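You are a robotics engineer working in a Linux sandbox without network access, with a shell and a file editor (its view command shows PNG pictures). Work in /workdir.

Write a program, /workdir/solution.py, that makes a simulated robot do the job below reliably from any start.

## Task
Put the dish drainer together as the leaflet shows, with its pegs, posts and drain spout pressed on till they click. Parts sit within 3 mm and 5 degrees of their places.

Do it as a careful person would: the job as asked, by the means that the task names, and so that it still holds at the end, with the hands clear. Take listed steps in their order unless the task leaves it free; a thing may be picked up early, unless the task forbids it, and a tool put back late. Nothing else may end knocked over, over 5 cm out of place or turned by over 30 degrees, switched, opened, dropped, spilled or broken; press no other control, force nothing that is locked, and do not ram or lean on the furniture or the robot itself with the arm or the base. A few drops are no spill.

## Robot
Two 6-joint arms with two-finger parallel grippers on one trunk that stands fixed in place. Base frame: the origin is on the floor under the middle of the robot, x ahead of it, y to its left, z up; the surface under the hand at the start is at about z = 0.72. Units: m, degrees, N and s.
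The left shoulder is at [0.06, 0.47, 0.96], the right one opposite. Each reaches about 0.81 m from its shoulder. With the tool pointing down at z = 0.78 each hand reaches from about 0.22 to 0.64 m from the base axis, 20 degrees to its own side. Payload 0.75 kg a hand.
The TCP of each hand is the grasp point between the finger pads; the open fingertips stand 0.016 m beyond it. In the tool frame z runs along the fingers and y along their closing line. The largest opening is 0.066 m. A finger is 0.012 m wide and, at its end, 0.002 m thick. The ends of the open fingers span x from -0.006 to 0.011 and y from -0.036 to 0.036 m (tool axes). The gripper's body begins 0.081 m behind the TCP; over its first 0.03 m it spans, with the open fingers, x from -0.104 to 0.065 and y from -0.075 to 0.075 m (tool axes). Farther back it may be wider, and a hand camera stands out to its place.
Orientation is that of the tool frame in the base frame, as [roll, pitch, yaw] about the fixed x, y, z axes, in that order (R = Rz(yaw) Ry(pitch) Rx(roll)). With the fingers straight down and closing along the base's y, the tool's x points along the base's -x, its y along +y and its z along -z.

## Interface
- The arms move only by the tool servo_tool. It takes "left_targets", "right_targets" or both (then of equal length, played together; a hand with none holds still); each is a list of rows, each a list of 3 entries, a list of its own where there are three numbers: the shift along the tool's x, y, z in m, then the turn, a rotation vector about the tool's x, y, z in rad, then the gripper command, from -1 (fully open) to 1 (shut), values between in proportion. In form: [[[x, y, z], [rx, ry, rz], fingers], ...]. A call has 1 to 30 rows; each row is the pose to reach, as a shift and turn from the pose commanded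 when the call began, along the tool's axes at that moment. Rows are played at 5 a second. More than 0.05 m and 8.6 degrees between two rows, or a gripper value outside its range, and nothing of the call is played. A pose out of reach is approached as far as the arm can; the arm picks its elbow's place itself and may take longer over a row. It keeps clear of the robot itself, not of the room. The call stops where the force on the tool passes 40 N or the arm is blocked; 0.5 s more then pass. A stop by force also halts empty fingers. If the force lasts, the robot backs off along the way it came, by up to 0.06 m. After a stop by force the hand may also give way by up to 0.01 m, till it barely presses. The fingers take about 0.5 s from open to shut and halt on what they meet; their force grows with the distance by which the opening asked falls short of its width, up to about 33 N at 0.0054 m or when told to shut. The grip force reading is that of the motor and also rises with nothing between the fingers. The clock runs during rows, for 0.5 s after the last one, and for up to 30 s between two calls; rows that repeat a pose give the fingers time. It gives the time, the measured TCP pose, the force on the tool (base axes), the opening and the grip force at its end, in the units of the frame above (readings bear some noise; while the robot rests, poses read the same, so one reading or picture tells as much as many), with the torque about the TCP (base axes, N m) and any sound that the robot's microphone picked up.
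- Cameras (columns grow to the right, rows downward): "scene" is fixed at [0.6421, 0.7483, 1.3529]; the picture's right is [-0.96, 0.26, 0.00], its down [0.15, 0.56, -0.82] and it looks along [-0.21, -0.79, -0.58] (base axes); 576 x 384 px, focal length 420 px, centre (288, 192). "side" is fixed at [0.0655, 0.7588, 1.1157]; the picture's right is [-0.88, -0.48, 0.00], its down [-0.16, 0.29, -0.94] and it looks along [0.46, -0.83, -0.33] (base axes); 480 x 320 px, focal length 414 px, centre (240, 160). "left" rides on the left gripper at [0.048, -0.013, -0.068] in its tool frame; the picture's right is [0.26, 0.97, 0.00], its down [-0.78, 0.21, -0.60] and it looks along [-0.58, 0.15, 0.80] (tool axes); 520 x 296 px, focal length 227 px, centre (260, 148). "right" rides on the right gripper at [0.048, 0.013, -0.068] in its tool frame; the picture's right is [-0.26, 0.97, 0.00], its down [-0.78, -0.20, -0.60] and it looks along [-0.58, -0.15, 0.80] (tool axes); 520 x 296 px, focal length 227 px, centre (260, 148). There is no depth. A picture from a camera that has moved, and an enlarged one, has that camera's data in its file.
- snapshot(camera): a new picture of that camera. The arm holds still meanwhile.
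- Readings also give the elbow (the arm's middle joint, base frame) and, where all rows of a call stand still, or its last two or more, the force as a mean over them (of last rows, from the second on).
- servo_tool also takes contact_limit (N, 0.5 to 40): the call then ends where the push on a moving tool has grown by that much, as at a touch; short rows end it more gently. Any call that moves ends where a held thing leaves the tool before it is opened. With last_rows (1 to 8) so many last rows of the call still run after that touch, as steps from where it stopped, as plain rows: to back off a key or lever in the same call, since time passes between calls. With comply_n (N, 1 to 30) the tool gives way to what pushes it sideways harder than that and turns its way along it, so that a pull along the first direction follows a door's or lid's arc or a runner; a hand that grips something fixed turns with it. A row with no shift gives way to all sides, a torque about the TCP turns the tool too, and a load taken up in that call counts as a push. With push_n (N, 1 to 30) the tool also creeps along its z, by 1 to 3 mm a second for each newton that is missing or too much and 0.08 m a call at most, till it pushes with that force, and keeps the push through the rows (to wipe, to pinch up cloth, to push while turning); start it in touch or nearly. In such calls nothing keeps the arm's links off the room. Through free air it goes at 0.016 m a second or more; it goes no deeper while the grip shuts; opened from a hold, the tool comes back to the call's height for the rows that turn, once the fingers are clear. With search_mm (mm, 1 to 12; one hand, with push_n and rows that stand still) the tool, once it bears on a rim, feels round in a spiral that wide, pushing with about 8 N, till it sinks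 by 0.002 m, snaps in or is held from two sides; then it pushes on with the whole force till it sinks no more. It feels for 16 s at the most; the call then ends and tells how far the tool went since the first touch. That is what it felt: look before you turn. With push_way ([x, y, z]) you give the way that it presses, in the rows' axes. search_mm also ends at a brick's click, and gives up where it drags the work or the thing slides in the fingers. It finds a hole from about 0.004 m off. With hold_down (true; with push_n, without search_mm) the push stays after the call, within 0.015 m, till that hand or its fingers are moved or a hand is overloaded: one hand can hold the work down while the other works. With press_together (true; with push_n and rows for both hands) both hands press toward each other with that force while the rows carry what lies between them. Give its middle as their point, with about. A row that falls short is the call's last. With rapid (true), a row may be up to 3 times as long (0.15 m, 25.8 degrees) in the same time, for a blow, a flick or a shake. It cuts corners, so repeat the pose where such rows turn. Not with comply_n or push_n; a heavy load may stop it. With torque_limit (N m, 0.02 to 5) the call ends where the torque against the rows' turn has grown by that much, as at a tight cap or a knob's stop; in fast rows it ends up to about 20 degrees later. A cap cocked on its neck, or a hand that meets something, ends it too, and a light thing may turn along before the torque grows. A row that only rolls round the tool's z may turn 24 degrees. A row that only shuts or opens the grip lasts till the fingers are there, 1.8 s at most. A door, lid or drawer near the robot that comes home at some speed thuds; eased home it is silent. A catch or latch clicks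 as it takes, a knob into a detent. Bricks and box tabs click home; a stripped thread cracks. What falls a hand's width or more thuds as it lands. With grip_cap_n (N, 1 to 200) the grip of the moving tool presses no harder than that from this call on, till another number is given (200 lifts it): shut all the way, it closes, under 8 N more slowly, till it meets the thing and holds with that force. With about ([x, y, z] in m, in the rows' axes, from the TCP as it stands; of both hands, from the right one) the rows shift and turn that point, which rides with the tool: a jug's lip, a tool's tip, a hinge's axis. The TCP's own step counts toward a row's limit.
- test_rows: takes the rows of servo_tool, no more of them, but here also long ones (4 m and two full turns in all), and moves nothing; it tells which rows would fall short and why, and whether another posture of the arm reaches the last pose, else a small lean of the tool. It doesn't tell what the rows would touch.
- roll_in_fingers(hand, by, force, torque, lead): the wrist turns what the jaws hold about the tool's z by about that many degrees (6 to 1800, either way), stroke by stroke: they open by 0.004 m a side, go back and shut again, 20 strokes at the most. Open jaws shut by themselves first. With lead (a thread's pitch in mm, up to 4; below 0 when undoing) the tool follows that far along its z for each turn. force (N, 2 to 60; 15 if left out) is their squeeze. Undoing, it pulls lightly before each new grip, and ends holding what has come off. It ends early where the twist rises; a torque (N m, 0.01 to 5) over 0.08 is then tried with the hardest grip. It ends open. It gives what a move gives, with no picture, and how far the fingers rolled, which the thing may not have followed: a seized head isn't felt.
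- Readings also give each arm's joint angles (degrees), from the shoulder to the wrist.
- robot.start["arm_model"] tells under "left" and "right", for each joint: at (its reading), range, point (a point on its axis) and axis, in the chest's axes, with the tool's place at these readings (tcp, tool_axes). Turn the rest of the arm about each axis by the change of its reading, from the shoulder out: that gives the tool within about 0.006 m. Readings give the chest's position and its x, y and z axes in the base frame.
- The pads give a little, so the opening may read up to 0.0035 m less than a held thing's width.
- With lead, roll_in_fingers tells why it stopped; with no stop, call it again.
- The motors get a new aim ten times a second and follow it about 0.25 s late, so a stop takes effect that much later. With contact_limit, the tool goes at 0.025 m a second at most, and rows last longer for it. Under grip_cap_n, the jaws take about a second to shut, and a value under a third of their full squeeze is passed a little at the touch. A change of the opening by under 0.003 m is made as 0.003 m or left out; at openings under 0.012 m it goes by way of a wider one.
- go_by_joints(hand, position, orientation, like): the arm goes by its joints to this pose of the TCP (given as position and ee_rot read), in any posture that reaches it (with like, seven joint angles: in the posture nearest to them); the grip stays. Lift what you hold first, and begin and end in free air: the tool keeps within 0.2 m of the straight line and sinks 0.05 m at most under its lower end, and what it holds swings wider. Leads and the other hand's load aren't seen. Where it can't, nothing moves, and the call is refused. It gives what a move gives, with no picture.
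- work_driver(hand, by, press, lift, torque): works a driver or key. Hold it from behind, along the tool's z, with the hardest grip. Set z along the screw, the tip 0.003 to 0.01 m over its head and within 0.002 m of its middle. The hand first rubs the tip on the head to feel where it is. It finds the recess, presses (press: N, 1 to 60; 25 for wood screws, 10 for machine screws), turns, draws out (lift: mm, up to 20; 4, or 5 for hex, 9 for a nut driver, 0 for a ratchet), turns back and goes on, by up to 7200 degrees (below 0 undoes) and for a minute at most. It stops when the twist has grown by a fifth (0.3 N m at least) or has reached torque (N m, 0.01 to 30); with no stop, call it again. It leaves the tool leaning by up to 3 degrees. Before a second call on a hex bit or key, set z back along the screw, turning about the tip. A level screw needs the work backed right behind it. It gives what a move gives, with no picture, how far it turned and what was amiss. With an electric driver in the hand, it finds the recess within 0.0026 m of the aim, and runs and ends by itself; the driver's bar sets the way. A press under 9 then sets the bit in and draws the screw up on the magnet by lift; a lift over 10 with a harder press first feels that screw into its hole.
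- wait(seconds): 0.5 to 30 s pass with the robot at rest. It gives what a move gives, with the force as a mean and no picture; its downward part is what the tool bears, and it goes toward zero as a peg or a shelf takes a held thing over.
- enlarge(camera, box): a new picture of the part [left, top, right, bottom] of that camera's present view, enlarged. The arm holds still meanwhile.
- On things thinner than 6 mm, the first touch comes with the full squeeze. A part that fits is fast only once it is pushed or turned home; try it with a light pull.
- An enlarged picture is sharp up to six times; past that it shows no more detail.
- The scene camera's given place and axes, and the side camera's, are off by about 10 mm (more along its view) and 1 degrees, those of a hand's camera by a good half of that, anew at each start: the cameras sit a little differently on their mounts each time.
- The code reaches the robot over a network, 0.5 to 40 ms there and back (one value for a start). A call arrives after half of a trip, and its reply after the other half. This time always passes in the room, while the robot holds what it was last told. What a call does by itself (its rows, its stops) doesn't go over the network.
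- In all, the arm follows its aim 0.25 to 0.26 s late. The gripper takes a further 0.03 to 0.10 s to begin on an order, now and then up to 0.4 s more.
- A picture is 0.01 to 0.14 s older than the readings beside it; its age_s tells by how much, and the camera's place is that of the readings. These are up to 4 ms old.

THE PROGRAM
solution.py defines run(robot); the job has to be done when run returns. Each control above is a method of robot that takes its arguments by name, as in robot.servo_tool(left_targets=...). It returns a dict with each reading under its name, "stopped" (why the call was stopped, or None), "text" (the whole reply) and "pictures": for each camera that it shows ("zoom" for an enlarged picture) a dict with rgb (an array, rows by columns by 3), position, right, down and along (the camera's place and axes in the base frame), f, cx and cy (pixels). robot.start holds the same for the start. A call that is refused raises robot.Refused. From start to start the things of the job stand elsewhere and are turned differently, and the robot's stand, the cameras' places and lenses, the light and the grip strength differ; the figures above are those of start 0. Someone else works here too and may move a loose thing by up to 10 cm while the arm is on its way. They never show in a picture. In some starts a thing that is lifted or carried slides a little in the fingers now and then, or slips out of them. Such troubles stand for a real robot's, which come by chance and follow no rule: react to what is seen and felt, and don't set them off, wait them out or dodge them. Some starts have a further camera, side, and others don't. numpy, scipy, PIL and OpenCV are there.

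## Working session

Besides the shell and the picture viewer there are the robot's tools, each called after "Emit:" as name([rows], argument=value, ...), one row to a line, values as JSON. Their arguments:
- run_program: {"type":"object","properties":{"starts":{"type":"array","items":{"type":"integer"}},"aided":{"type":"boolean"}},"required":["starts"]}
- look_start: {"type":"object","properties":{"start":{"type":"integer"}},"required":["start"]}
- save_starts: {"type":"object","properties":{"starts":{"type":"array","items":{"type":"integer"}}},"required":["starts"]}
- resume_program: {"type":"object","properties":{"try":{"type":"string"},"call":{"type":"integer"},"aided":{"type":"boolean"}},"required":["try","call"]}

Start 0 reads:
time: 0.0
left_position: [0.284, 0.0521, 1.0448]
left_ee_rot: [178.8, -0.8, 179.8]
left_ft_force: [0.6, -0.5, 0.4]
left_ft_torque: [-0.01, -0.02, 0.03]
left_gripper_width: 0.0661
left_grip_force: 0.1
left_joint angles: [61.8, 25.1, 0.0, 57.5, 0.2, 98.8, 61.5]
left_elbow: [0.146, 0.31, 1.206]
right_position: [0.4177, -0.2834, 1.0156]
right_ee_rot: [-179.4, -1.1, -179.8]
right_ft_force: [-0.1, 0.4, -0.4]
right_ft_torque: [0.02, 0.03, -0.02]
right_gripper_width: 0.0661
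right_grip_force: 0.0
right_joint angles: [27.6, 9.8, 0.0, 86.0, 0.0, 85.5, 27.3]
right_elbow: [0.157, -0.419, 1.2459]
chest position: [-0.0001, -0.0, 0.9599]
chest axes: [[1.0, 0.0, 0.0], [0.0, 1.0, 0.0], [0.0, 0.0, 1.0]]
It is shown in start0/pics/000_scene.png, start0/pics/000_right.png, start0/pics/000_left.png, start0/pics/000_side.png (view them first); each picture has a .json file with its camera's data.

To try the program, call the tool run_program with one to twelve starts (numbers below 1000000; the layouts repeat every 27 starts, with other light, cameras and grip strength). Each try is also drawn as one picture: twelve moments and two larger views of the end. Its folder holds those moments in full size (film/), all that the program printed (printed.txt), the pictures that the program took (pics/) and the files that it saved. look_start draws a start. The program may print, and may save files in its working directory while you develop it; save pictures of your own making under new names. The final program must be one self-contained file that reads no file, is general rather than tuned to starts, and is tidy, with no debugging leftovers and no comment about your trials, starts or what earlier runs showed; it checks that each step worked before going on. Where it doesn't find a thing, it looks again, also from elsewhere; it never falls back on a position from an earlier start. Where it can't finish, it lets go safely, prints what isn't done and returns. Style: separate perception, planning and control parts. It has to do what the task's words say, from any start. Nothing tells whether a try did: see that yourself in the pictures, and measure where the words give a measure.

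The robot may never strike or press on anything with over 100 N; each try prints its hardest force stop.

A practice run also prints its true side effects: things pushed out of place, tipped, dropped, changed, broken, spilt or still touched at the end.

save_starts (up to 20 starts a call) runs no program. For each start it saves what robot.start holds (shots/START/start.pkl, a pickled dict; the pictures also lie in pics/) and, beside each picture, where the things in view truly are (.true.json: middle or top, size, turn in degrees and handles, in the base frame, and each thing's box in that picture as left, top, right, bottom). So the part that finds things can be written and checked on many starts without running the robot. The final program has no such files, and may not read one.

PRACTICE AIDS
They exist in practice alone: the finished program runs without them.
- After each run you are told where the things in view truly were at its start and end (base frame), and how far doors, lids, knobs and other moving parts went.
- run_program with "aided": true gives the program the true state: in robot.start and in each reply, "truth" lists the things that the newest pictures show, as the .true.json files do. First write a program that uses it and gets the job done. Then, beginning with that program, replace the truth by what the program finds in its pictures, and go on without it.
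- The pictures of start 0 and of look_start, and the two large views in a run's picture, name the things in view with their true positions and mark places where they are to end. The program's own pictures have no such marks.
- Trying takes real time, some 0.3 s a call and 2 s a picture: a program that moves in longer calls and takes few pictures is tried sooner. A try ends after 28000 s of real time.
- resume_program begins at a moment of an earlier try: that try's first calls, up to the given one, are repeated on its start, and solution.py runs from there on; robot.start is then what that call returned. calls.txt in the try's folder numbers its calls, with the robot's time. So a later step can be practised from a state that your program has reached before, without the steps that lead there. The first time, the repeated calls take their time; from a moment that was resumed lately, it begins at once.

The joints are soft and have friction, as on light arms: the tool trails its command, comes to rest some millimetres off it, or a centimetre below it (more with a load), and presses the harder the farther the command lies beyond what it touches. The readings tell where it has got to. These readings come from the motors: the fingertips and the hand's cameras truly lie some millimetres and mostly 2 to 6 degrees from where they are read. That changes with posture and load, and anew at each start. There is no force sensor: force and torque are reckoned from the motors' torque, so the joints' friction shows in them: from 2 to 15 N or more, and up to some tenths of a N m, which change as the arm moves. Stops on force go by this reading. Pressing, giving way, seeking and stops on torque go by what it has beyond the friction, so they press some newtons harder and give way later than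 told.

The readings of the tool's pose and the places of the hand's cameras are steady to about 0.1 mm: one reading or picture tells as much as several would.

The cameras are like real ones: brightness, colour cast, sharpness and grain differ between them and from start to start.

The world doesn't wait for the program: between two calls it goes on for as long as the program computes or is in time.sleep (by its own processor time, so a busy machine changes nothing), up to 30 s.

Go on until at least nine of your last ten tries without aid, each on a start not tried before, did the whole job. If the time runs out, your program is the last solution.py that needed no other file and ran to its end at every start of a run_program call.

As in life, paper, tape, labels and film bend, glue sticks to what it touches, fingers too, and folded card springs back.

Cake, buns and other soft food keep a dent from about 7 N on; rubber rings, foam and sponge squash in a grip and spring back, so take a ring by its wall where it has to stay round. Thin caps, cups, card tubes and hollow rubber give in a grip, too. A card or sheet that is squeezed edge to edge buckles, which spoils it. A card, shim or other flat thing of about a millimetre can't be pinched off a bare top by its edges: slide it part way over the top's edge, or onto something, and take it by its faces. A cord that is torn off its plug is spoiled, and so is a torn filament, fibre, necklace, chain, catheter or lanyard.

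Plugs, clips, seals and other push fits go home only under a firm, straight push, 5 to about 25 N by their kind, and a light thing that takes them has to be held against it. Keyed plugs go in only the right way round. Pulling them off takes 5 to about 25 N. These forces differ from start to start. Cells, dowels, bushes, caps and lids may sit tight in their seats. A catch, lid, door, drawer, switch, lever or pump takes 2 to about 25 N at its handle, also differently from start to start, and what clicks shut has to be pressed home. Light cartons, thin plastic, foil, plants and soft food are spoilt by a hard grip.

```bash
cd /workdir; ls -laR . | head -50; cat start0/pics/*.json; nproc; free -g; python3 -c "import cv2, scipy, numpy, sys; print(cv2.__version__, scipy.__version__, numpy.__version__, sys.version)"; pip list 2>/dev/null
```

```text
.:
total 16
drwxr-xr-x  4 agent agent 4096 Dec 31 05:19 .
drwxr-xr-x 22 root  root  4096 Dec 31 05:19 ..
drwxr-xr-x  2 agent agent 4096 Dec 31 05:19 pics
drwxr-xr-x  3 agent agent 4096 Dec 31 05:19 start0

./pics:
total 8
drwxr-xr-x 2 agent agent 4096 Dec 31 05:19 .
drwxr-xr-x 4 agent agent 4096 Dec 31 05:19 ..

./start0:
total 12
drwxr-xr-x 3 agent agent 4096 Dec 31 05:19 .
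drwxr-xr-x 4 agent agent 4096 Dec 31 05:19 ..
drwxr-xr-x 2 agent agent 4096 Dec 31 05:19 pics

./start0/pics:
total 976
drwxr-xr-x 2 agent agent   4096 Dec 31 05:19 .
drwxr-xr-x 3 agent agent   4096 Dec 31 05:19 ..
-rw-r--r-- 1 agent agent    197 Jan  1  1970 000_left.json
-rw-r--r-- 1 agent agent 233219 Jan  1  1970 000_left.png
-rw-r--r-- 1 agent agent    200 Jan  1  1970 000_right.json
-rw-r--r-- 1 agent agent 206880 Jan  1  1970 000_right.png
-rw-r--r-- 1 agent agent    198 Jan  1  1970 000_scene.json
-rw-r--r-- 1 agent agent 303345 Jan  1  1970 000_scene.png
-rw-r--r-- 1 agent agent    195 Jan  1  1970 000_side.json
-rw-r--r-- 1 agent agent 224845 Jan  1  1970 000_side.png
{"position": [0.2379, 0.0392, 1.1133], "right": [-0.251, 0.9677, 0.0232], "down": [0.7843, 0.1893, 0.5908], "along": [0.5673, 0.1665, -0.8065], "f": 226.9, "cx": 260.0, "cy": 148.0, "age_s": 0.026}{"position": [0.3727, -0.2703, 1.0835], "right": [0.2529, 0.9673, -0.015], "down": [0.7872, -0.1967, 0.5845], "along": [0.5624, -0.1597, -0.8113], "f": 226.9, "cx": 260.0, "cy": 148.0, "age_s": 0.026}{"position": [0.6421, 0.7483, 1.3529], "right": [-0.9647, 0.2632, 0.0], "down": [0.1523, 0.5583, -0.8155], "along": [-0.2147, -0.7868, -0.5787], "f": 419.9, "cx": 288.0, "cy": 192.0, "age_s": 0.107}{"position": [0.0655, 0.7588, 1.1157], "right": [-0.8762, -0.482, 0.0], "down": [-0.159, 0.2891, -0.944], "along": [0.455, -0.8271, -0.3299], "f": 413.8, "cx": 240.0, "cy": 160.0, "age_s": 0.054}2
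               total        used        free      shared  buff/cache   available
Mem:               3           0           3           0           0           3
Swap:              0           0           0
4.12.0 1.16.1 2.3.5 3.13.15 (main, Aug  5 2026, 12:25:43) [GCC 15.3.0]
```

View /workdir/start0/pics/000_scene.png

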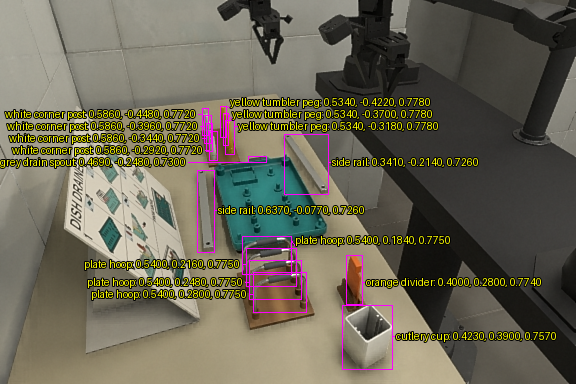

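View /workdir/start0/pics/000_right.png

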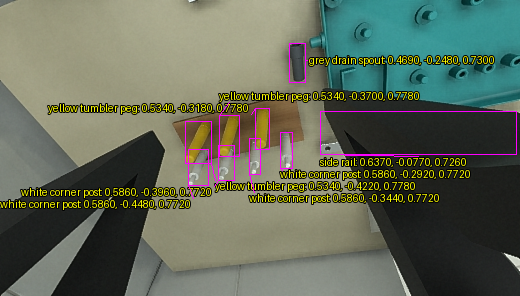

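View /workdir/start0/pics/000_left.png

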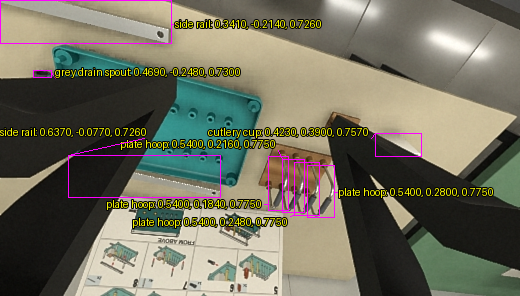

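View /workdir/start0/pics/000_side.png

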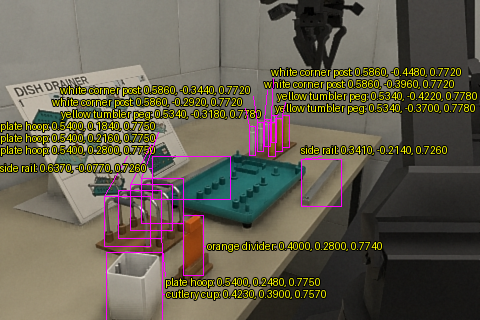

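Emit:
save_starts(starts=[0,1,2,3,4,5,6,7,8,9,10,11,12,13,14,15,16,17,18,19])

```text
shots/0: start.pkl, pics/000_scene.true.json, pics/000_right.true.json, pics/000_left.true.json, pics/000_side.true.json
shots/1: start.pkl, pics/000_scene.true.json, pics/000_right.true.json, pics/000_left.true.json, pics/000_side.true.json
shots/2: start.pkl, pics/000_scene.true.json, pics/000_right.true.json, pics/000_left.true.json, pics/000_side.true.json
shots/3: start.pkl, pics/000_scene.true.json, pics/000_right.true.json, pics/000_left.true.json, pics/000_side.true.json
shots/4: start.pkl, pics/000_scene.true.json, pics/000_right.true.json, pics/000_left.true.json, pics/000_side.true.json
shots/5: start.pkl, pics/000_scene.true.json, pics/000_right.true.json, pics/000_left.true.json, pics/000_side.true.json
shots/6: start.pkl, pics/000_scene.true.json, pics/000_right.true.json, pics/000_left.true.json, pics/000_side.true.json
shots/7: start.pkl, pics/000_scene.true.json, pics/000_right.true.json, pics/000_left.true.json, pics/000_side.true.json
shots/8: start.pkl, pics/000_scene.true.json, pics/000_right.true.json, pics/000_left.true.json, pics/000_side.true.json
shots/9: start.pkl, pics/000_scene.true.json, pics/000_right.true.json, pics/000_left.true.json, pics/000_side.true.json
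shots/10: start.pkl, pics/000_scene.true.json, pics/000_right.true.json, pics/000_left.true.json, pics/000_side.true.json
shots/11: start.pkl, pics/000_scene.true.json, pics/000_right.true.json, pics/000_left.true.json, pics/000_side.true.json
shots/12: start.pkl, pics/000_scene.true.json, pics/000_right.true.json, pics/000_left.true.json, pics/000_side.true.json
shots/13: start.pkl, pics/000_scene.true.json, pics/000_right.true.json, pics/000_left.true.json, pics/000_side.true.json
shots/14: start.pkl, pics/000_scene.true.json, pics/000_right.true.json, pics/000_left.true.json, pics/000_side.true.json
shots/15: start.pkl, pics/000_scene.true.json, pics/000_right.true.json, pics/000_left.true.json, pics/000_side.true.json
shots/16: start.pkl, pics/000_scene.true.json, pics/000_right.true.json, pics/000_left.true.json, pics/000_side.true.json
shots/17: start.pkl, pics/000_scene.true.json, pics/000_right.true.json, pics/000_left.true.json, pics/000_side.true.json
shots/18: start.pkl, pics/000_scene.true.json, pics/000_right.true.json, pics/000_left.true.json, pics/000_side.true.json
shots/19: start.pkl, pics/000_scene.true.json, pics/000_right.true.json, pics/000_left.true.json, pics/000_side.true.json
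```

Emit:
save_starts(starts=[20,21,22,23,24,25,26])

```text
shots/20: start.pkl, pics/000_scene.true.json, pics/000_right.true.json, pics/000_left.true.json, pics/000_side.true.json
shots/21: start.pkl, pics/000_scene.true.json, pics/000_right.true.json, pics/000_left.true.json, pics/000_side.true.json
shots/22: start.pkl, pics/000_scene.true.json, pics/000_right.true.json, pics/000_left.true.json, pics/000_side.true.json
shots/23: start.pkl, pics/000_scene.true.json, pics/000_right.true.json, pics/000_left.true.json, pics/000_side.true.json
shots/24: start.pkl, pics/000_scene.true.json, pics/000_right.true.json, pics/000_left.true.json, pics/000_side.true.json
shots/25: start.pkl, pics/000_scene.true.json, pics/000_right.true.json, pics/000_left.true.json, pics/000_side.true.json
shots/26: start.pkl, pics/000_scene.true.json, pics/000_right.true.json, pics/000_left.true.json, pics/000_side.true.json
```

```bash
cd /workdir; ls shots/0 shots/0/pics; cat shots/0/pics/000_scene.true.json; python3 -c "
import pickle
d=pickle.load(open('shots/0/start.pkl','rb'))
for k,v in d.items():
    if k=='pictures':
        for c,p in v.items(): print(c,{a:(b if a!='rgb' else (b.shape,b.dtype)) for a,b in p.items()})
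    else: print(k,v)
"; python3 -c "import matplotlib"; python3 -c "import torch"; python3 -c "import numba"; which gcc g++ cc
```

```text
shots/0:
pics
start.pkl

shots/0/pics:
000_left.json
000_left.png
000_left.true.json
000_right.json
000_right.png
000_right.true.json
000_scene.json
000_scene.png
000_scene.true.json
000_side.json
000_side.png
000_side.true.json
{"time_s": 0.0, "things": [{"name": "plate hoop", "centre": [0.54, 0.28, 0.775], "size": [0.012, 0.097, 0.094], "yaw": -90.0, "tilt": 0, "foot_top_z": [0.728, 0.822], "box": [253, 272, 306, 312]}, {"name": "plate hoop", "centre": [0.54, 0.248, 0.775], "size": [0.012, 0.097, 0.094], "yaw": -90.0, "tilt": 0, "foot_top_z": [0.728, 0.822], "box": [249, 260, 301, 299]}, {"name": "plate hoop", "centre": [0.54, 0.216, 0.775], "size": [0.012, 0.097, 0.094], "yaw": -90.0, "tilt": 0, "foot_top_z": [0.728, 0.822], "box": [246, 248, 296, 286]}, {"name": "plate hoop", "centre": [0.54, 0.184, 0.775], "size": [0.012, 0.097, 0.094], "yaw": -90.0, "tilt": 0, "foot_top_z": [0.728, 0.822], "box": [242, 236, 291, 274]}, {"name": "cutlery cup", "centre": [0.423, 0.39, 0.757], "size": [0.056, 0.056, 0.075], "yaw": 16.0, "tilt": 0, "foot_top_z": [0.72, 0.795], "box": [342, 305, 392, 369]}, {"name": "orange divider", "centre": [0.4, 0.28, 0.774], "size": [0.049, 0.012, 0.092], "yaw": -90.0, "tilt": 0, "foot_top_z": [0.728, 0.82], "box": [346, 255, 362, 304]}, {"name": "side rail", "centre": [0.341, -0.214, 0.726], "size": [0.314, 0.02, 0.013], "yaw": -87.0, "tilt": 0, "foot_top_z": [0.72, 0.733], "box": [284, 134, 328, 194]}, {"name": "side rail", "centre": [0.637, -0.077, 0.726], "size": [0.314, 0.02, 0.013], "yaw": -93.0, "tilt": 0, "foot_top_z": [0.72, 0.733], "box": [197, 170, 214, 252]}, {"name": "yellow tumbler peg", "centre":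 [0.534, -0.318, 0.778], "size": [0.019, 0.019, 0.1], "yaw": -90.0, "tilt": 0, "foot_top_z": [0.728, 0.828], "box": [225, 120, 234, 154]}, {"name": "yellow tumbler peg", "centre": [0.534, -0.37, 0.778], "size": [0.019, 0.019, 0.1], "yaw": -90.0, "tilt": 0, "foot_top_z": [0.728, 0.828], "box": [223, 113, 228, 145]}, {"name": "yellow tumbler peg", "centre": [0.534, -0.422, 0.778], "size": [0.019, 0.019, 0.1], "yaw": -90.0, "tilt": 0, "foot_top_z": [0.728, 0.828], "box": [220, 106, 226, 137]}, {"name": "white corner post", "centre": [0.586, -0.292, 0.772], "size": [0.016, 0.016, 0.088], "yaw": -90.0, "tilt": 0, "foot_top_z": [0.728, 0.816], "box": [209, 131, 217, 160]}, {"name": "white corner post", "centre": [0.586, -0.344, 0.772], "size": [0.016, 0.016, 0.088], "yaw": -90.0, "tilt": 0, "foot_top_z": [0.728, 0.816], "box": [206, 123, 212, 151]}, {"name": "white corner post", "centre": [0.586, -0.396, 0.772], "size": [0.016, 0.016, 0.088], "yaw": -90.0, "tilt": 0, "foot_top_z": [0.728, 0.816], "box": [204, 115, 211, 143]}, {"name": "white corner post", "centre": [0.586, -0.448, 0.772], "size": [0.016, 0.016, 0.088], "yaw": -90.0, "tilt": 0, "foot_top_z": [0.728, 0.816], "box": [202, 108, 208, 135]}, {"name": "grey drain spout", "centre": [0.469, -0.248, 0.73], "size": [0.021, 0.021, 0.05], "yaw": -5.0, "tilt": 93, "foot_top_z": [0.718, 0.742], "box": [248, 156, 266, 162]}]}stopped None
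text time: 0.0
left_position: [0.284, 0.0521, 1.0448]
left_ee_rot: [178.8, -0.8, 179.8]
left_ft_force: [0.6, -0.5, 0.4]
left_ft_torque: [-0.01, -0.02, 0.03]
left_gripper_width: 0.0661
left_grip_force: 0.1
left_joint angles: [61.8, 25.1, 0.0, 57.5, 0.2, 98.8, 61.5]
left_elbow: [0.146, 0.31, 1.206]
right_position: [0.4177, -0.2834, 1.0156]
right_ee_rot: [-179.4, -1.1, -179.8]
right_ft_force: [-0.1, 0.4, -0.4]
right_ft_torque: [0.02, 0.03, -0.02]
right_gripper_width: 0.0661
right_grip_force: 0.0
right_joint angles: [27.6, 9.8, 0.0, 86.0, 0.0, 85.5, 27.3]
right_elbow: [0.157, -0.419, 1.2459]
chest position: [-0.0001, -0.0, 0.9599]
chest axes: [[1.0, 0.0, 0.0], [0.0, 1.0, 0.0], [0.0, 0.0, 1.0]]
time 0.0
left_position [0.284, 0.0521, 1.0448]
left_ee_rot [178.8, -0.8, 179.8]
left_ft_force [0.6, -0.5, 0.4]
left_ft_torque [-0.01, -0.02, 0.03]
left_gripper_width 0.0661
left_grip_force 0.1
left_joint angles [61.8, 25.1, 0.0, 57.5, 0.2, 98.8, 61.5]
left_elbow [0.146, 0.31, 1.206]
right_position [0.4177, -0.2834, 1.0156]
right_ee_rot [-179.4, -1.1, -179.8]
right_ft_force [-0.1, 0.4, -0.4]
right_ft_torque [0.02, 0.03, -0.02]
right_gripper_width 0.0661
right_grip_force 0.0
right_joint angles [27.6, 9.8, 0.0, 86.0, 0.0, 85.5, 27.3]
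right_elbow [0.157, -0.419, 1.2459]
chest position [-0.0001, -0.0, 0.9599]
chest axes [[1.0, 0.0, 0.0], [0.0, 1.0, 0.0], [0.0, 0.0, 1.0]]
scene {'position': array([0.6421, 0.7483, 1.3529]), 'right': array([-0.9647,  0.2632,  0.    ]), 'down': array([ 0.1523,  0.5583, -0.8155]), 'along': array([-0.2147, -0.7868, -0.5787]), 'f': 419.9, 'cx': 288.0, 'cy': 192.0, 'age_s': 0.107, 'rgb': ((384, 576, 3), dtype('uint8'))}
right {'position': array([ 0.3727, -0.2703,  1.0835]), 'right': array([ 0.2529,  0.9673, -0.015 ]), 'down': array([ 0.7872, -0.1967,  0.5845]), 'along': array([ 0.5624, -0.1597, -0.8113]), 'f': 226.9, 'cx': 260.0, 'cy': 148.0, 'age_s': 0.026, 'rgb': ((296, 520, 3), dtype('uint8'))}
left {'position': array([0.2379, 0.0392, 1.1133]), 'right': array([-0.251 ,  0.9677,  0.0232]), 'down': array([0.7843, 0.1893, 0.5908]), 'along': array([ 0.5673,  0.1665, -0.8065]), 'f': 226.9, 'cx': 260.0, 'cy': 148.0, 'age_s': 0.026, 'rgb': ((296, 520, 3), dtype('uint8'))}
side {'position': array([0.0655, 0.7588, 1.1157]), 'right': array([-0.8762, -0.482 ,  0.    ]), 'down': array([-0.159 ,  0.2891, -0.944 ]), 'along': array([ 0.455 , -0.8271, -0.3299]), 'f': 413.8, 'cx': 240.0, 'cy': 160.0, 'age_s': 0.054, 'rgb': ((320, 480, 3), dtype('uint8'))}
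arm_model {'left': {'at': [61.76, 25.15, 0.0, 57.5, 0.15, 98.78, 61.53], 'range': [[-175.0, 175.0], [-104.0, 70.0], [0.0, 0.0], [2.0, 178.0], [-175.0, 175.0], [-105.0, 126.0], [-175.0, 175.0]], 'point': [[0.06, 0.47, -0.0481], [0.06, 0.47, 0.0], [0.06, 0.47, 0.0], [0.1458, 0.3102, 0.2463], [0.2397, 0.1354, 0.2719], [0.2866, 0.0481, 0.2847], [0.2851, 0.0502, 0.1799]], 'axis': [[0.0, 0.0, -1.0], [0.881, 0.4731, 0.0], [0.0, 0.0, 0.0], [0.881, 0.4731, 0.0], [-0.4692, 0.8737, -0.128], [0.8811, 0.4728, -0.0026], [0.0141, -0.0206, 0.9997]], 'slides': [False, False, False, False, False, False, False], 'tcp': [0.2839, 0.0522, 0.085], 'tool_axes': [[-0.9999, 0.0034, 0.0134], [0.0037, 0.9998, 0.0206], [-0.0133, 0.0206, -0.9997]]}, 'right': {'at': [27.57, 9.77, 0.0, 86.01, -0.03, 85.5, 27.29], 'range': [[-175.0, 175.0], [-104.0, 70.0], [0.0, 0.0], [2.0, 178.0], [-175.0, 175.0], [-105.0, 126.0], [-175.0, 175.0]], 'point': [[0.06, -0.47, -0.048], [0.06, -0.47, 0.0], [0.06, -0.47, 0.0], [0.1572, -0.4193, 0.2855], [0.3335, -0.3272, 0.2654], [0.4217, -0.2812, 0.2553], [0.4197, -0.2823, 0.1506]], 'axis': [[0.0, 0.0, 1.0], [-0.4628, 0.8865, 0.0], [0.0, 0.0, 0.0], [-0.4628, 0.8865, 0.0], [0.882, 0.4604, -0.1007], [-0.4628, 0.8865, -0.0005], [-0.0196, -0.0107, -0.9998]], 'slides': [False, False, False, False, False, False, False], 'tcp': [0.4179, -0.2833, 0.0556], 'tool_axes': [[-0.9998, -0.0039, 0.0188], [-0.0041, 0.9999, -0.0107], [-0.0188, -0.0107, -0.9998]]}}Traceback (most recent call last):
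  File "<string>", line 1, in <module>
    import matplotlib
ModuleNotFoundError: No module named 'matplotlib'
Traceback (most recent call last):
  File "<string>", line 1, in <module>
    import torch
ModuleNotFoundError: No module named 'torch'
Traceback (most recent call last):
  File "<string>", line 1, in <module>
    import numba
ModuleNotFoundError: No module named 'numba'
which: no gcc in (/usr/local/sbin:/usr/local/bin:/usr/sbin:/usr/bin:/sbin:/bin)
which: no g++ in (/usr/local/sbin:/usr/local/bin:/usr/sbin:/usr/bin:/sbin:/bin)
which: no cc in (/usr/local/sbin:/usr/local/bin:/usr/sbin:/usr/bin:/sbin:/bin)
```

```bash
cd /workdir; mkdir -p tmp; cat > tmp/mont.py <<'E'
import cv2, numpy as np, sys
def mont(files, out, cols=3, scale=1.0):
    ims=[cv2.imread(f) if isinstance(f,str) else f for f in files]
    ims=[cv2.resize(i,None,fx=scale,fy=scale,interpolation=cv2.INTER_CUBIC if scale>1 else cv2.INTER_AREA) for i in ims]
    h=max(i.shape[0] for i in ims); w=max(i.shape[1] for i in ims)
    rows=(len(ims)+cols-1)//cols
    M=np.zeros((rows*h,cols*w,3),np.uint8)
    for k,i in enumerate(ims):
        M[k//cols*h:k//cols*h+i.shape[0],k%cols*w:k%cols*w+i.shape[1]]=i
        if isinstance(files[k],str):
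            cv2.putText(M,files[k][-28:],(k%cols*w+3,k//cols*h+12),cv2.FONT_HERSHEY_SIMPLEX,0.4,(0,255,255),1)
    cv2.imwrite(out,M)
if __name__=='__main__':
    mont(sys.argv[4:],sys.argv[1],int(sys.argv[2]),float(sys.argv[3]))
E
python3 tmp/mont.py tmp/a.png 3 1 shots/{0,1,2,3,4,5,6,7,8}/pics/000_scene.png
python3 - <<'E'
import json,pickle
for s in range(27):
    T={}
    for c in ['scene','left','right','side']:
        try: d=json.load(open(f'shots/{s}/pics/000_{c}.true.json'))
        except: continue
        for t in d['things']:
            T[(t['name'],tuple(t['centre']))]=t
    d=pickle.load(open(f'shots/{s}/start.pkl','rb'))
    print(s,len(T),list(d['pictures']),d['left_position'],d['right_position'],d['chest position'],d['pictures']['scene']['position'],d['pictures']['scene']['f'],d['pictures']['left']['f'])
    if s<4:
      for k,t in sorted(T.items()): print('   ',k,t['size'],t['yaw'],t['tilt'])
E
```

```text
0 16 ['scene', 'right', 'left', 'side'] [0.284, 0.0521, 1.0448] [0.4177, -0.2834, 1.0156] [-0.0001, -0.0, 0.9599] [0.6421 0.7483 1.3529] 419.9 226.9
    ('cutlery cup', (0.423, 0.39, 0.757)) [0.056, 0.056, 0.075] 16.0 0
    ('grey drain spout', (0.469, -0.248, 0.73)) [0.021, 0.021, 0.05] -5.0 93
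    ('orange divider', (0.4, 0.28, 0.774)) [0.049, 0.012, 0.092] -90.0 0
    ('plate hoop', (0.54, 0.184, 0.775)) [0.012, 0.097, 0.094] -90.0 0
    ('plate hoop', (0.54, 0.216, 0.775)) [0.012, 0.097, 0.094] -90.0 0
    ('plate hoop', (0.54, 0.248, 0.775)) [0.012, 0.097, 0.094] -90.0 0
    ('plate hoop', (0.54, 0.28, 0.775)) [0.012, 0.097, 0.094] -90.0 0
    ('side rail', (0.341, -0.214, 0.726)) [0.314, 0.02, 0.013] -87.0 0
    ('side rail', (0.637, -0.077, 0.726)) [0.314, 0.02, 0.013] -93.0 0
    ('white corner post', (0.586, -0.448, 0.772)) [0.016, 0.016, 0.088] -90.0 0
    ('white corner post', (0.586, -0.396, 0.772)) [0.016, 0.016, 0.088] -90.0 0
    ('white corner post', (0.586, -0.344, 0.772)) [0.016, 0.016, 0.088] -90.0 0
    ('white corner post', (0.586, -0.292, 0.772)) [0.016, 0.016, 0.088] -90.0 0
    ('yellow tumbler peg', (0.534, -0.422, 0.778)) [0.019, 0.019, 0.1] -90.0 0
    ('yellow tumbler peg', (0.534, -0.37, 0.778)) [0.019, 0.019, 0.1] -90.0 0
    ('yellow tumbler peg', (0.534, -0.318, 0.778)) [0.019, 0.019, 0.1] -90.0 0
1 16 ['scene', 'right', 'left', 'side'] [0.4618, 0.3022, 0.9708] [0.3407, -0.0882, 0.9985] [0.0, 0.0001, 0.9599] [-0.2229 -0.3254  1.3564] 477.6 226.9
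    ('cutlery cup', (0.443, 0.529, 0.757)) [0.056, 0.056, 0.075] -126.0 0
    ('grey drain spout', (0.593, -0.156, 0.73)) [0.021, 0.021, 0.05] 37.0 93
    ('orange divider', (0.3, 0.43, 0.774)) [0.049, 0.012, 0.092] -90.0 0
    ('plate hoop', (0.44, 0.334, 0.775)) [0.012, 0.097, 0.094] -90.0 0
    ('plate hoop', (0.44, 0.366, 0.775)) [0.012, 0.097, 0.094] -90.0 0
    ('plate hoop', (0.44, 0.398, 0.775)) [0.012, 0.097, 0.094] -90.0 0
    ('plate hoop', (0.44, 0.43, 0.775)) [0.012, 0.097, 0.094] -90.0 0
    ('side rail', (0.245, 0.116, 0.726)) [0.314, 0.02, 0.013] -90.0 0
    ('side rail', (0.528, -0.068, 0.726)) [0.314, 0.02, 0.013] 91.0 0
    ('white corner post', (0.486, -0.298, 0.772)) [0.016, 0.016, 0.088] -90.0 0
    ('white corner post', (0.486, -0.246, 0.772)) [0.016, 0.016, 0.088] -90.0 0
    ('white corner post', (0.486, -0.194, 0.772)) [0.016, 0.016, 0.088] -90.0 0
    ('white corner post', (0.486, -0.142, 0.772)) [0.016, 0.016, 0.088] -90.0 0
    ('yellow tumbler peg', (0.434, -0.272, 0.778)) [0.019, 0.019, 0.1] -90.0 0
    ('yellow tumbler peg', (0.434, -0.22, 0.778)) [0.019, 0.019, 0.1] -90.0 0
    ('yellow tumbler peg', (0.434, -0.168, 0.778)) [0.019, 0.019, 0.1] -90.0 0
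2 16 ['scene', 'right', 'left', 'side'] [0.2857, 0.0468, 1.0369] [0.3527, -0.2247, 1.0512] [-0.0001, 0.0002, 0.9601] [0.1403 0.62   1.3461] 449.4 226.9
    ('cutlery cup', (0.44, 0.163, 0.757)) [0.056, 0.056, 0.075] 2.0 0
    ('grey drain spout', (0.411, -0.327, 0.73)) [0.021, 0.021, 0.05] -149.0 93
    ('orange divider', (0.4, 0.28, 0.774)) [0.049, 0.012, 0.092] -90.0 0
    ('plate hoop', (0.54, 0.184, 0.775)) [0.012, 0.097, 0.094] -90.0 0
    ('plate hoop', (0.54, 0.216, 0.775)) [0.012, 0.097, 0.094] -90.0 0
    ('plate hoop', (0.54, 0.248, 0.775)) [0.012, 0.097, 0.094] -90.0 0
    ('plate hoop', (0.54, 0.28, 0.775)) [0.012, 0.097, 0.094] -90.0 0
    ('side rail', (0.324, -0.107, 0.726)) [0.314, 0.02, 0.013] -93.0 0
    ('side rail', (0.655, 0.109, 0.726)) [0.314, 0.02, 0.013] -91.0 0
    ('white corner post', (0.586, -0.448, 0.772)) [0.016, 0.016, 0.088] -90.0 0
    ('white corner post', (0.586, -0.396, 0.772)) [0.016, 0.016, 0.088] -90.0 0
    ('white corner post', (0.586, -0.344, 0.772)) [0.016, 0.016, 0.088] -90.0 0
    ('white corner post', (0.586, -0.292, 0.772)) [0.016, 0.016, 0.088] -90.0 0
    ('yellow tumbler peg', (0.534, -0.422, 0.778)) [0.019, 0.019, 0.1] -90.0 0
    ('yellow tumbler peg', (0.534, -0.37, 0.778)) [0.019, 0.019, 0.1] -90.0 0
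    ('yellow tumbler peg', (0.534, -0.318, 0.778)) [0.019, 0.019, 0.1] -90.0 0
3 16 ['scene', 'right', 'left', 'side'] [0.3462, 0.0674, 0.9802] [0.3903, -0.2674, 1.0273] [-0.0, 0.0001, 0.9598] [0.6644 0.6403 1.8777] 524.3 226.9
    ('cutlery cup', (0.59, 0.285, 0.757)) [0.056, 0.056, 0.075] -110.0 0
    ('grey drain spout', (0.356, -0.36, 0.73)) [0.021, 0.021, 0.05] -108.0 93
    ('orange divider', (0.35, 0.33, 0.774)) [0.049, 0.012, 0.092] -90.0 0
    ('plate hoop', (0.49, 0.234, 0.775)) [0.012, 0.097, 0.094] -90.0 0
    ('plate hoop', (0.49, 0.266, 0.775)) [0.012, 0.097, 0.094] -90.0 0
    ('plate hoop', (0.49, 0.298, 0.775)) [0.012, 0.097, 0.094] -90.0 0
    ('plate hoop', (0.49, 0.33, 0.775)) [0.012, 0.097, 0.094] -90.0 0
    ('side rail', (0.295, -0.047, 0.726)) [0.314, 0.02, 0.013] -94.0 0
    ('side rail', (0.597, -0.02, 0.726)) [0.314, 0.02, 0.013] -92.0 0
    ('white corner post', (0.536, -0.398, 0.772)) [0.016, 0.016, 0.088] -90.0 0
    ('white corner post', (0.536, -0.346, 0.772)) [0.016, 0.016, 0.088] -90.0 0
    ('white corner post', (0.536, -0.294, 0.772)) [0.016, 0.016, 0.088] -90.0 0
    ('white corner post', (0.536, -0.242, 0.772)) [0.016, 0.016, 0.088] -90.0 0
    ('yellow tumbler peg', (0.484, -0.372, 0.778)) [0.019, 0.019, 0.1] -90.0 0
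    ('yellow tumbler peg', (0.484, -0.32, 0.778)) [0.019, 0.019, 0.1] -90.0 0
    ('yellow tumbler peg', (0.484, -0.268, 0.778)) [0.019, 0.019, 0.1] -90.0 0
4 16 ['scene', 'right', 'left', 'side'] [0.3362, 0.1081, 0.9724] [0.4343, -0.2746, 0.9883] [-0.0, -0.0001, 0.9599] [0.0368 0.411  1.5878] 527.5 226.9
5 16 ['scene', 'right', 'left', 'side'] [0.3576, 0.216, 0.9914] [0.3339, -0.1142, 0.991] [-0.0002, -0.0, 0.9599] [0.4428 0.7956 1.373 ] 383.9 226.9
6 16 ['scene', 'right', 'left', 'side'] [0.2789, 0.0786, 1.0455] [0.3564, -0.2172, 1.0487] [0.0002, -0.0, 0.9599] [-0.1933 -0.4598  1.4246] 472.5 226.9
7 16 ['scene', 'right', 'left', 'side'] [0.4007, 0.1133, 0.9634] [0.4618, -0.3539, 1.0238] [0.0001, 0.0, 0.9601] [ 0.2206 -0.5787  1.5711] 404.3 226.9
8 16 ['scene', 'right', 'left', 'side'] [0.3516, 0.0206, 0.9616] [0.4363, -0.3576, 0.9635] [0.0001, -0.0001, 0.9601] [0.6894 0.6044 1.3699] 492.2 226.9
9 16 ['scene', 'right', 'left', 'side'] [0.3917, 0.143, 0.9724] [0.3453, -0.236, 1.0516] [0.0, -0.0001, 0.96] [-0.0747  0.7131  1.7446] 527.5 226.9
10 16 ['scene', 'right', 'left', 'side'] [0.3395, 0.0964, 1.0412] [0.4464, -0.3914, 0.9904] [0.0, -0.0, 0.9599] [0.6694 0.5521 1.5911] 421.6 226.9
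11 16 ['scene', 'right', 'left', 'side'] [0.4084, 0.2755, 0.9729] [0.2788, -0.0765, 1.0581] [-0.0001, 0.0002, 0.96] [-0.1143  0.9689  2.2054] 527.5 226.9
12 16 ['scene', 'right', 'left', 'side'] [0.3312, 0.1248, 1.0443] [0.3245, -0.1388, 1.0134] [0.0001, -0.0001, 0.96] [ 0.6376 -0.5455  1.524 ] 361.3 226.9
13 16 ['scene', 'right', 'left', 'side'] [0.3415, 0.0893, 0.9963] [0.4403, -0.2794, 0.9891] [-0.0001, -0.0002, 0.9598] [ 0.7532 -0.5383  1.5254] 388.3 226.9
14 16 ['scene', 'right', 'left', 'side'] [0.3481, 0.0578, 1.0137] [0.2236, -0.6785, 0.9906] [-0.0001, -0.0, 0.9601] [ 0.0431 -0.6588  1.6753] 527.5 226.9
15 16 ['scene', 'right', 'left', 'side'] [0.3241, 0.1408, 0.9911] [0.3972, -0.1247, 0.9617] [-0.0, 0.0001, 0.96] [0.3048 0.5871 1.5926] 341.6 226.9
16 16 ['scene', 'right', 'left', 'side'] [0.343, 0.0831, 0.9625] [0.3947, -0.2488, 0.9921] [-0.0002, -0.0001, 0.9599] [0.7075 0.6198 1.3387] 446.1 226.9
17 16 ['scene', 'right', 'left', 'side'] [0.2871, 0.0317, 1.0497] [0.355, -0.2196, 1.0108] [-0.0002, -0.0001, 0.96] [ 0.1611 -0.5223  1.5822] 390.9 226.9
18 16 ['scene', 'right', 'left', 'side'] [0.3206, 0.1494, 1.0072] [0.3201, -0.1496, 1.0062] [0.0001, 0.0001, 0.96] [ 0.1283 -0.3927  1.6084] 425.2 226.9
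19 16 ['scene', 'right', 'left', 'side'] [0.3525, 0.0117, 0.9937] [0.3957, -0.323, 1.0183] [-0.0, 0.0, 0.9599] [-0.0962  0.8754  2.0995] 527.5 226.9
20 16 ['scene', 'right', 'left', 'side'] [0.3377, 0.1056, 1.0374] [0.3724, -0.1879, 0.973] [0.0001, 0.0002, 0.96] [0.3858 0.6552 1.4856] 404.9 226.9
21 16 ['scene', 'right', 'left', 'side'] [0.3134, 0.1654, 1.0582] [0.3191, -0.1528, 1.0222] [0.0001, -0.0002, 0.96] [0.8    0.6549 1.3669] 442.7 226.9
22 16 ['scene', 'right', 'left', 'side'] [0.3352, 0.1122, 1.0196] [0.3224, -0.1443, 1.0585] [0.0001, 0.0, 0.9601] [0.7924 0.6262 1.3099] 451.1 226.9
23 16 ['scene', 'right', 'left', 'side'] [0.2712, 0.1005, 1.0588] [0.3328, -0.1161, 1.0058] [0.0002, 0.0, 0.96] [0.2416 0.6858 1.5675] 343.8 226.9
24 16 ['scene', 'right', 'left', 'side'] [0.3405, 0.0932, 0.9825] [0.3751, -0.1811, 0.9962] [-0.0001, -0.0, 0.9598] [0.6663 0.5936 1.4844] 368.9 226.9
25 16 ['scene', 'right', 'left', 'side'] [0.3497, 0.039, 0.9656] [0.4149, -0.2386, 0.9875] [-0.0001, 0.0002, 0.96] [0.0619 0.3606 1.5586] 456.7 226.9
26 16 ['scene', 'right', 'left', 'side'] [0.2884, 0.0166, 1.0444] [0.3955, -0.3644, 1.012] [0.0001, 0.0001, 0.9601] [0.4042 0.53   1.4952] 391.1 226.9
```

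View /workdir/tmp/a.png

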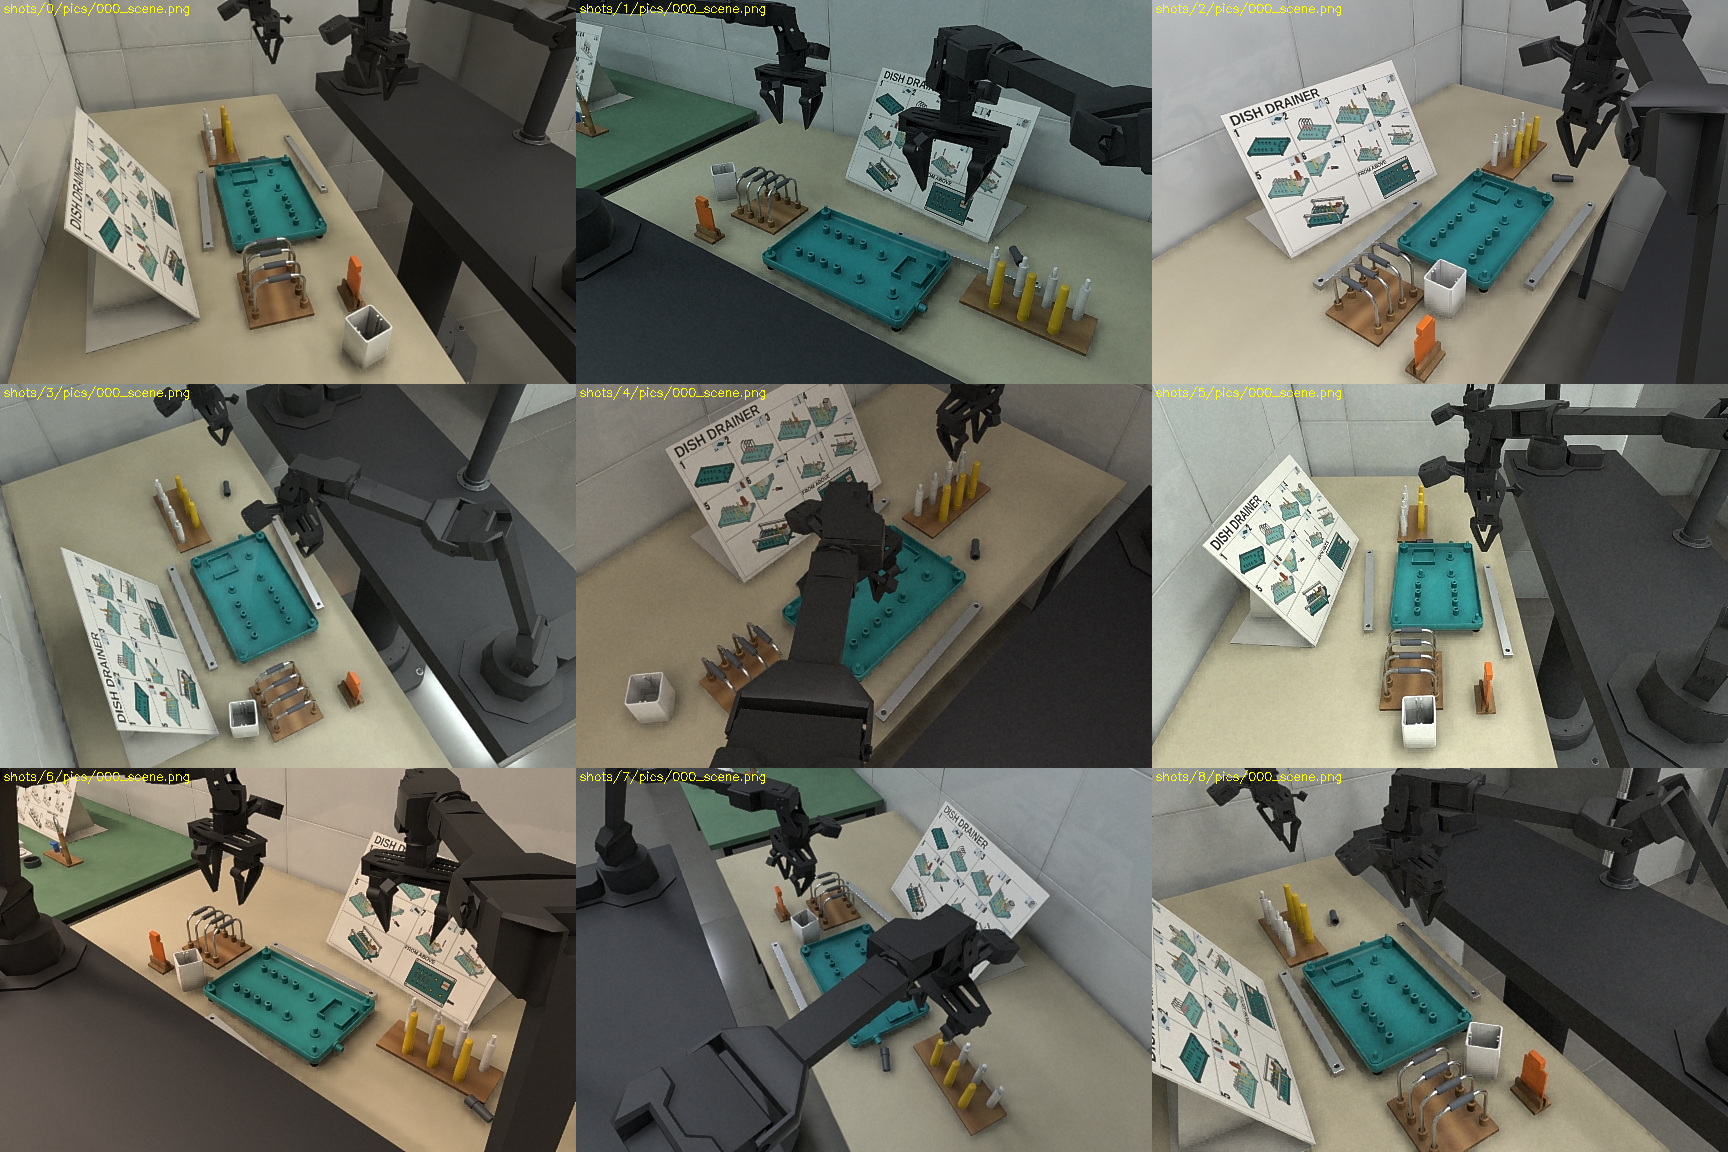

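```bash
cd /workdir; python3 tmp/mont.py tmp/a.png 3 1 shots/{9,10,11,12,13,14,15,16,17}/pics/000_scene.png;  python3 tmp/mont.py tmp/b.png 3 1 shots/{18,19,20,21,22,23,24,25,26}/pics/000_scene.png
cat > solution.py <<'E'
import numpy as np, cv2
def run(robot):
    print([a for a in dir(robot) if not a.startswith('_')])
    print(robot.start.get('truth'))
    k=0
    for (x0,y0) in [(70,50),(150,50),(210,50),(70,110),(140,110),(210,110),(100,170),(190,150)]:
        r=robot.enlarge(camera='scene',box=[x0,y0,x0+110,y0+85])
    print(r['text'])
    print({k:v for k,v in r['pictures']['zoom'].items() if k!='rgb'}, r['pictures']['zoom']['rgb'].shape)
    for b in [[240,160,410,300],[310,160,410,230],[320,100,430,190],[160,230,290,350],[250,250,340,384]]:
        r=robot.enlarge(camera='scene',box=b)
E
```

```text
(no output)
```

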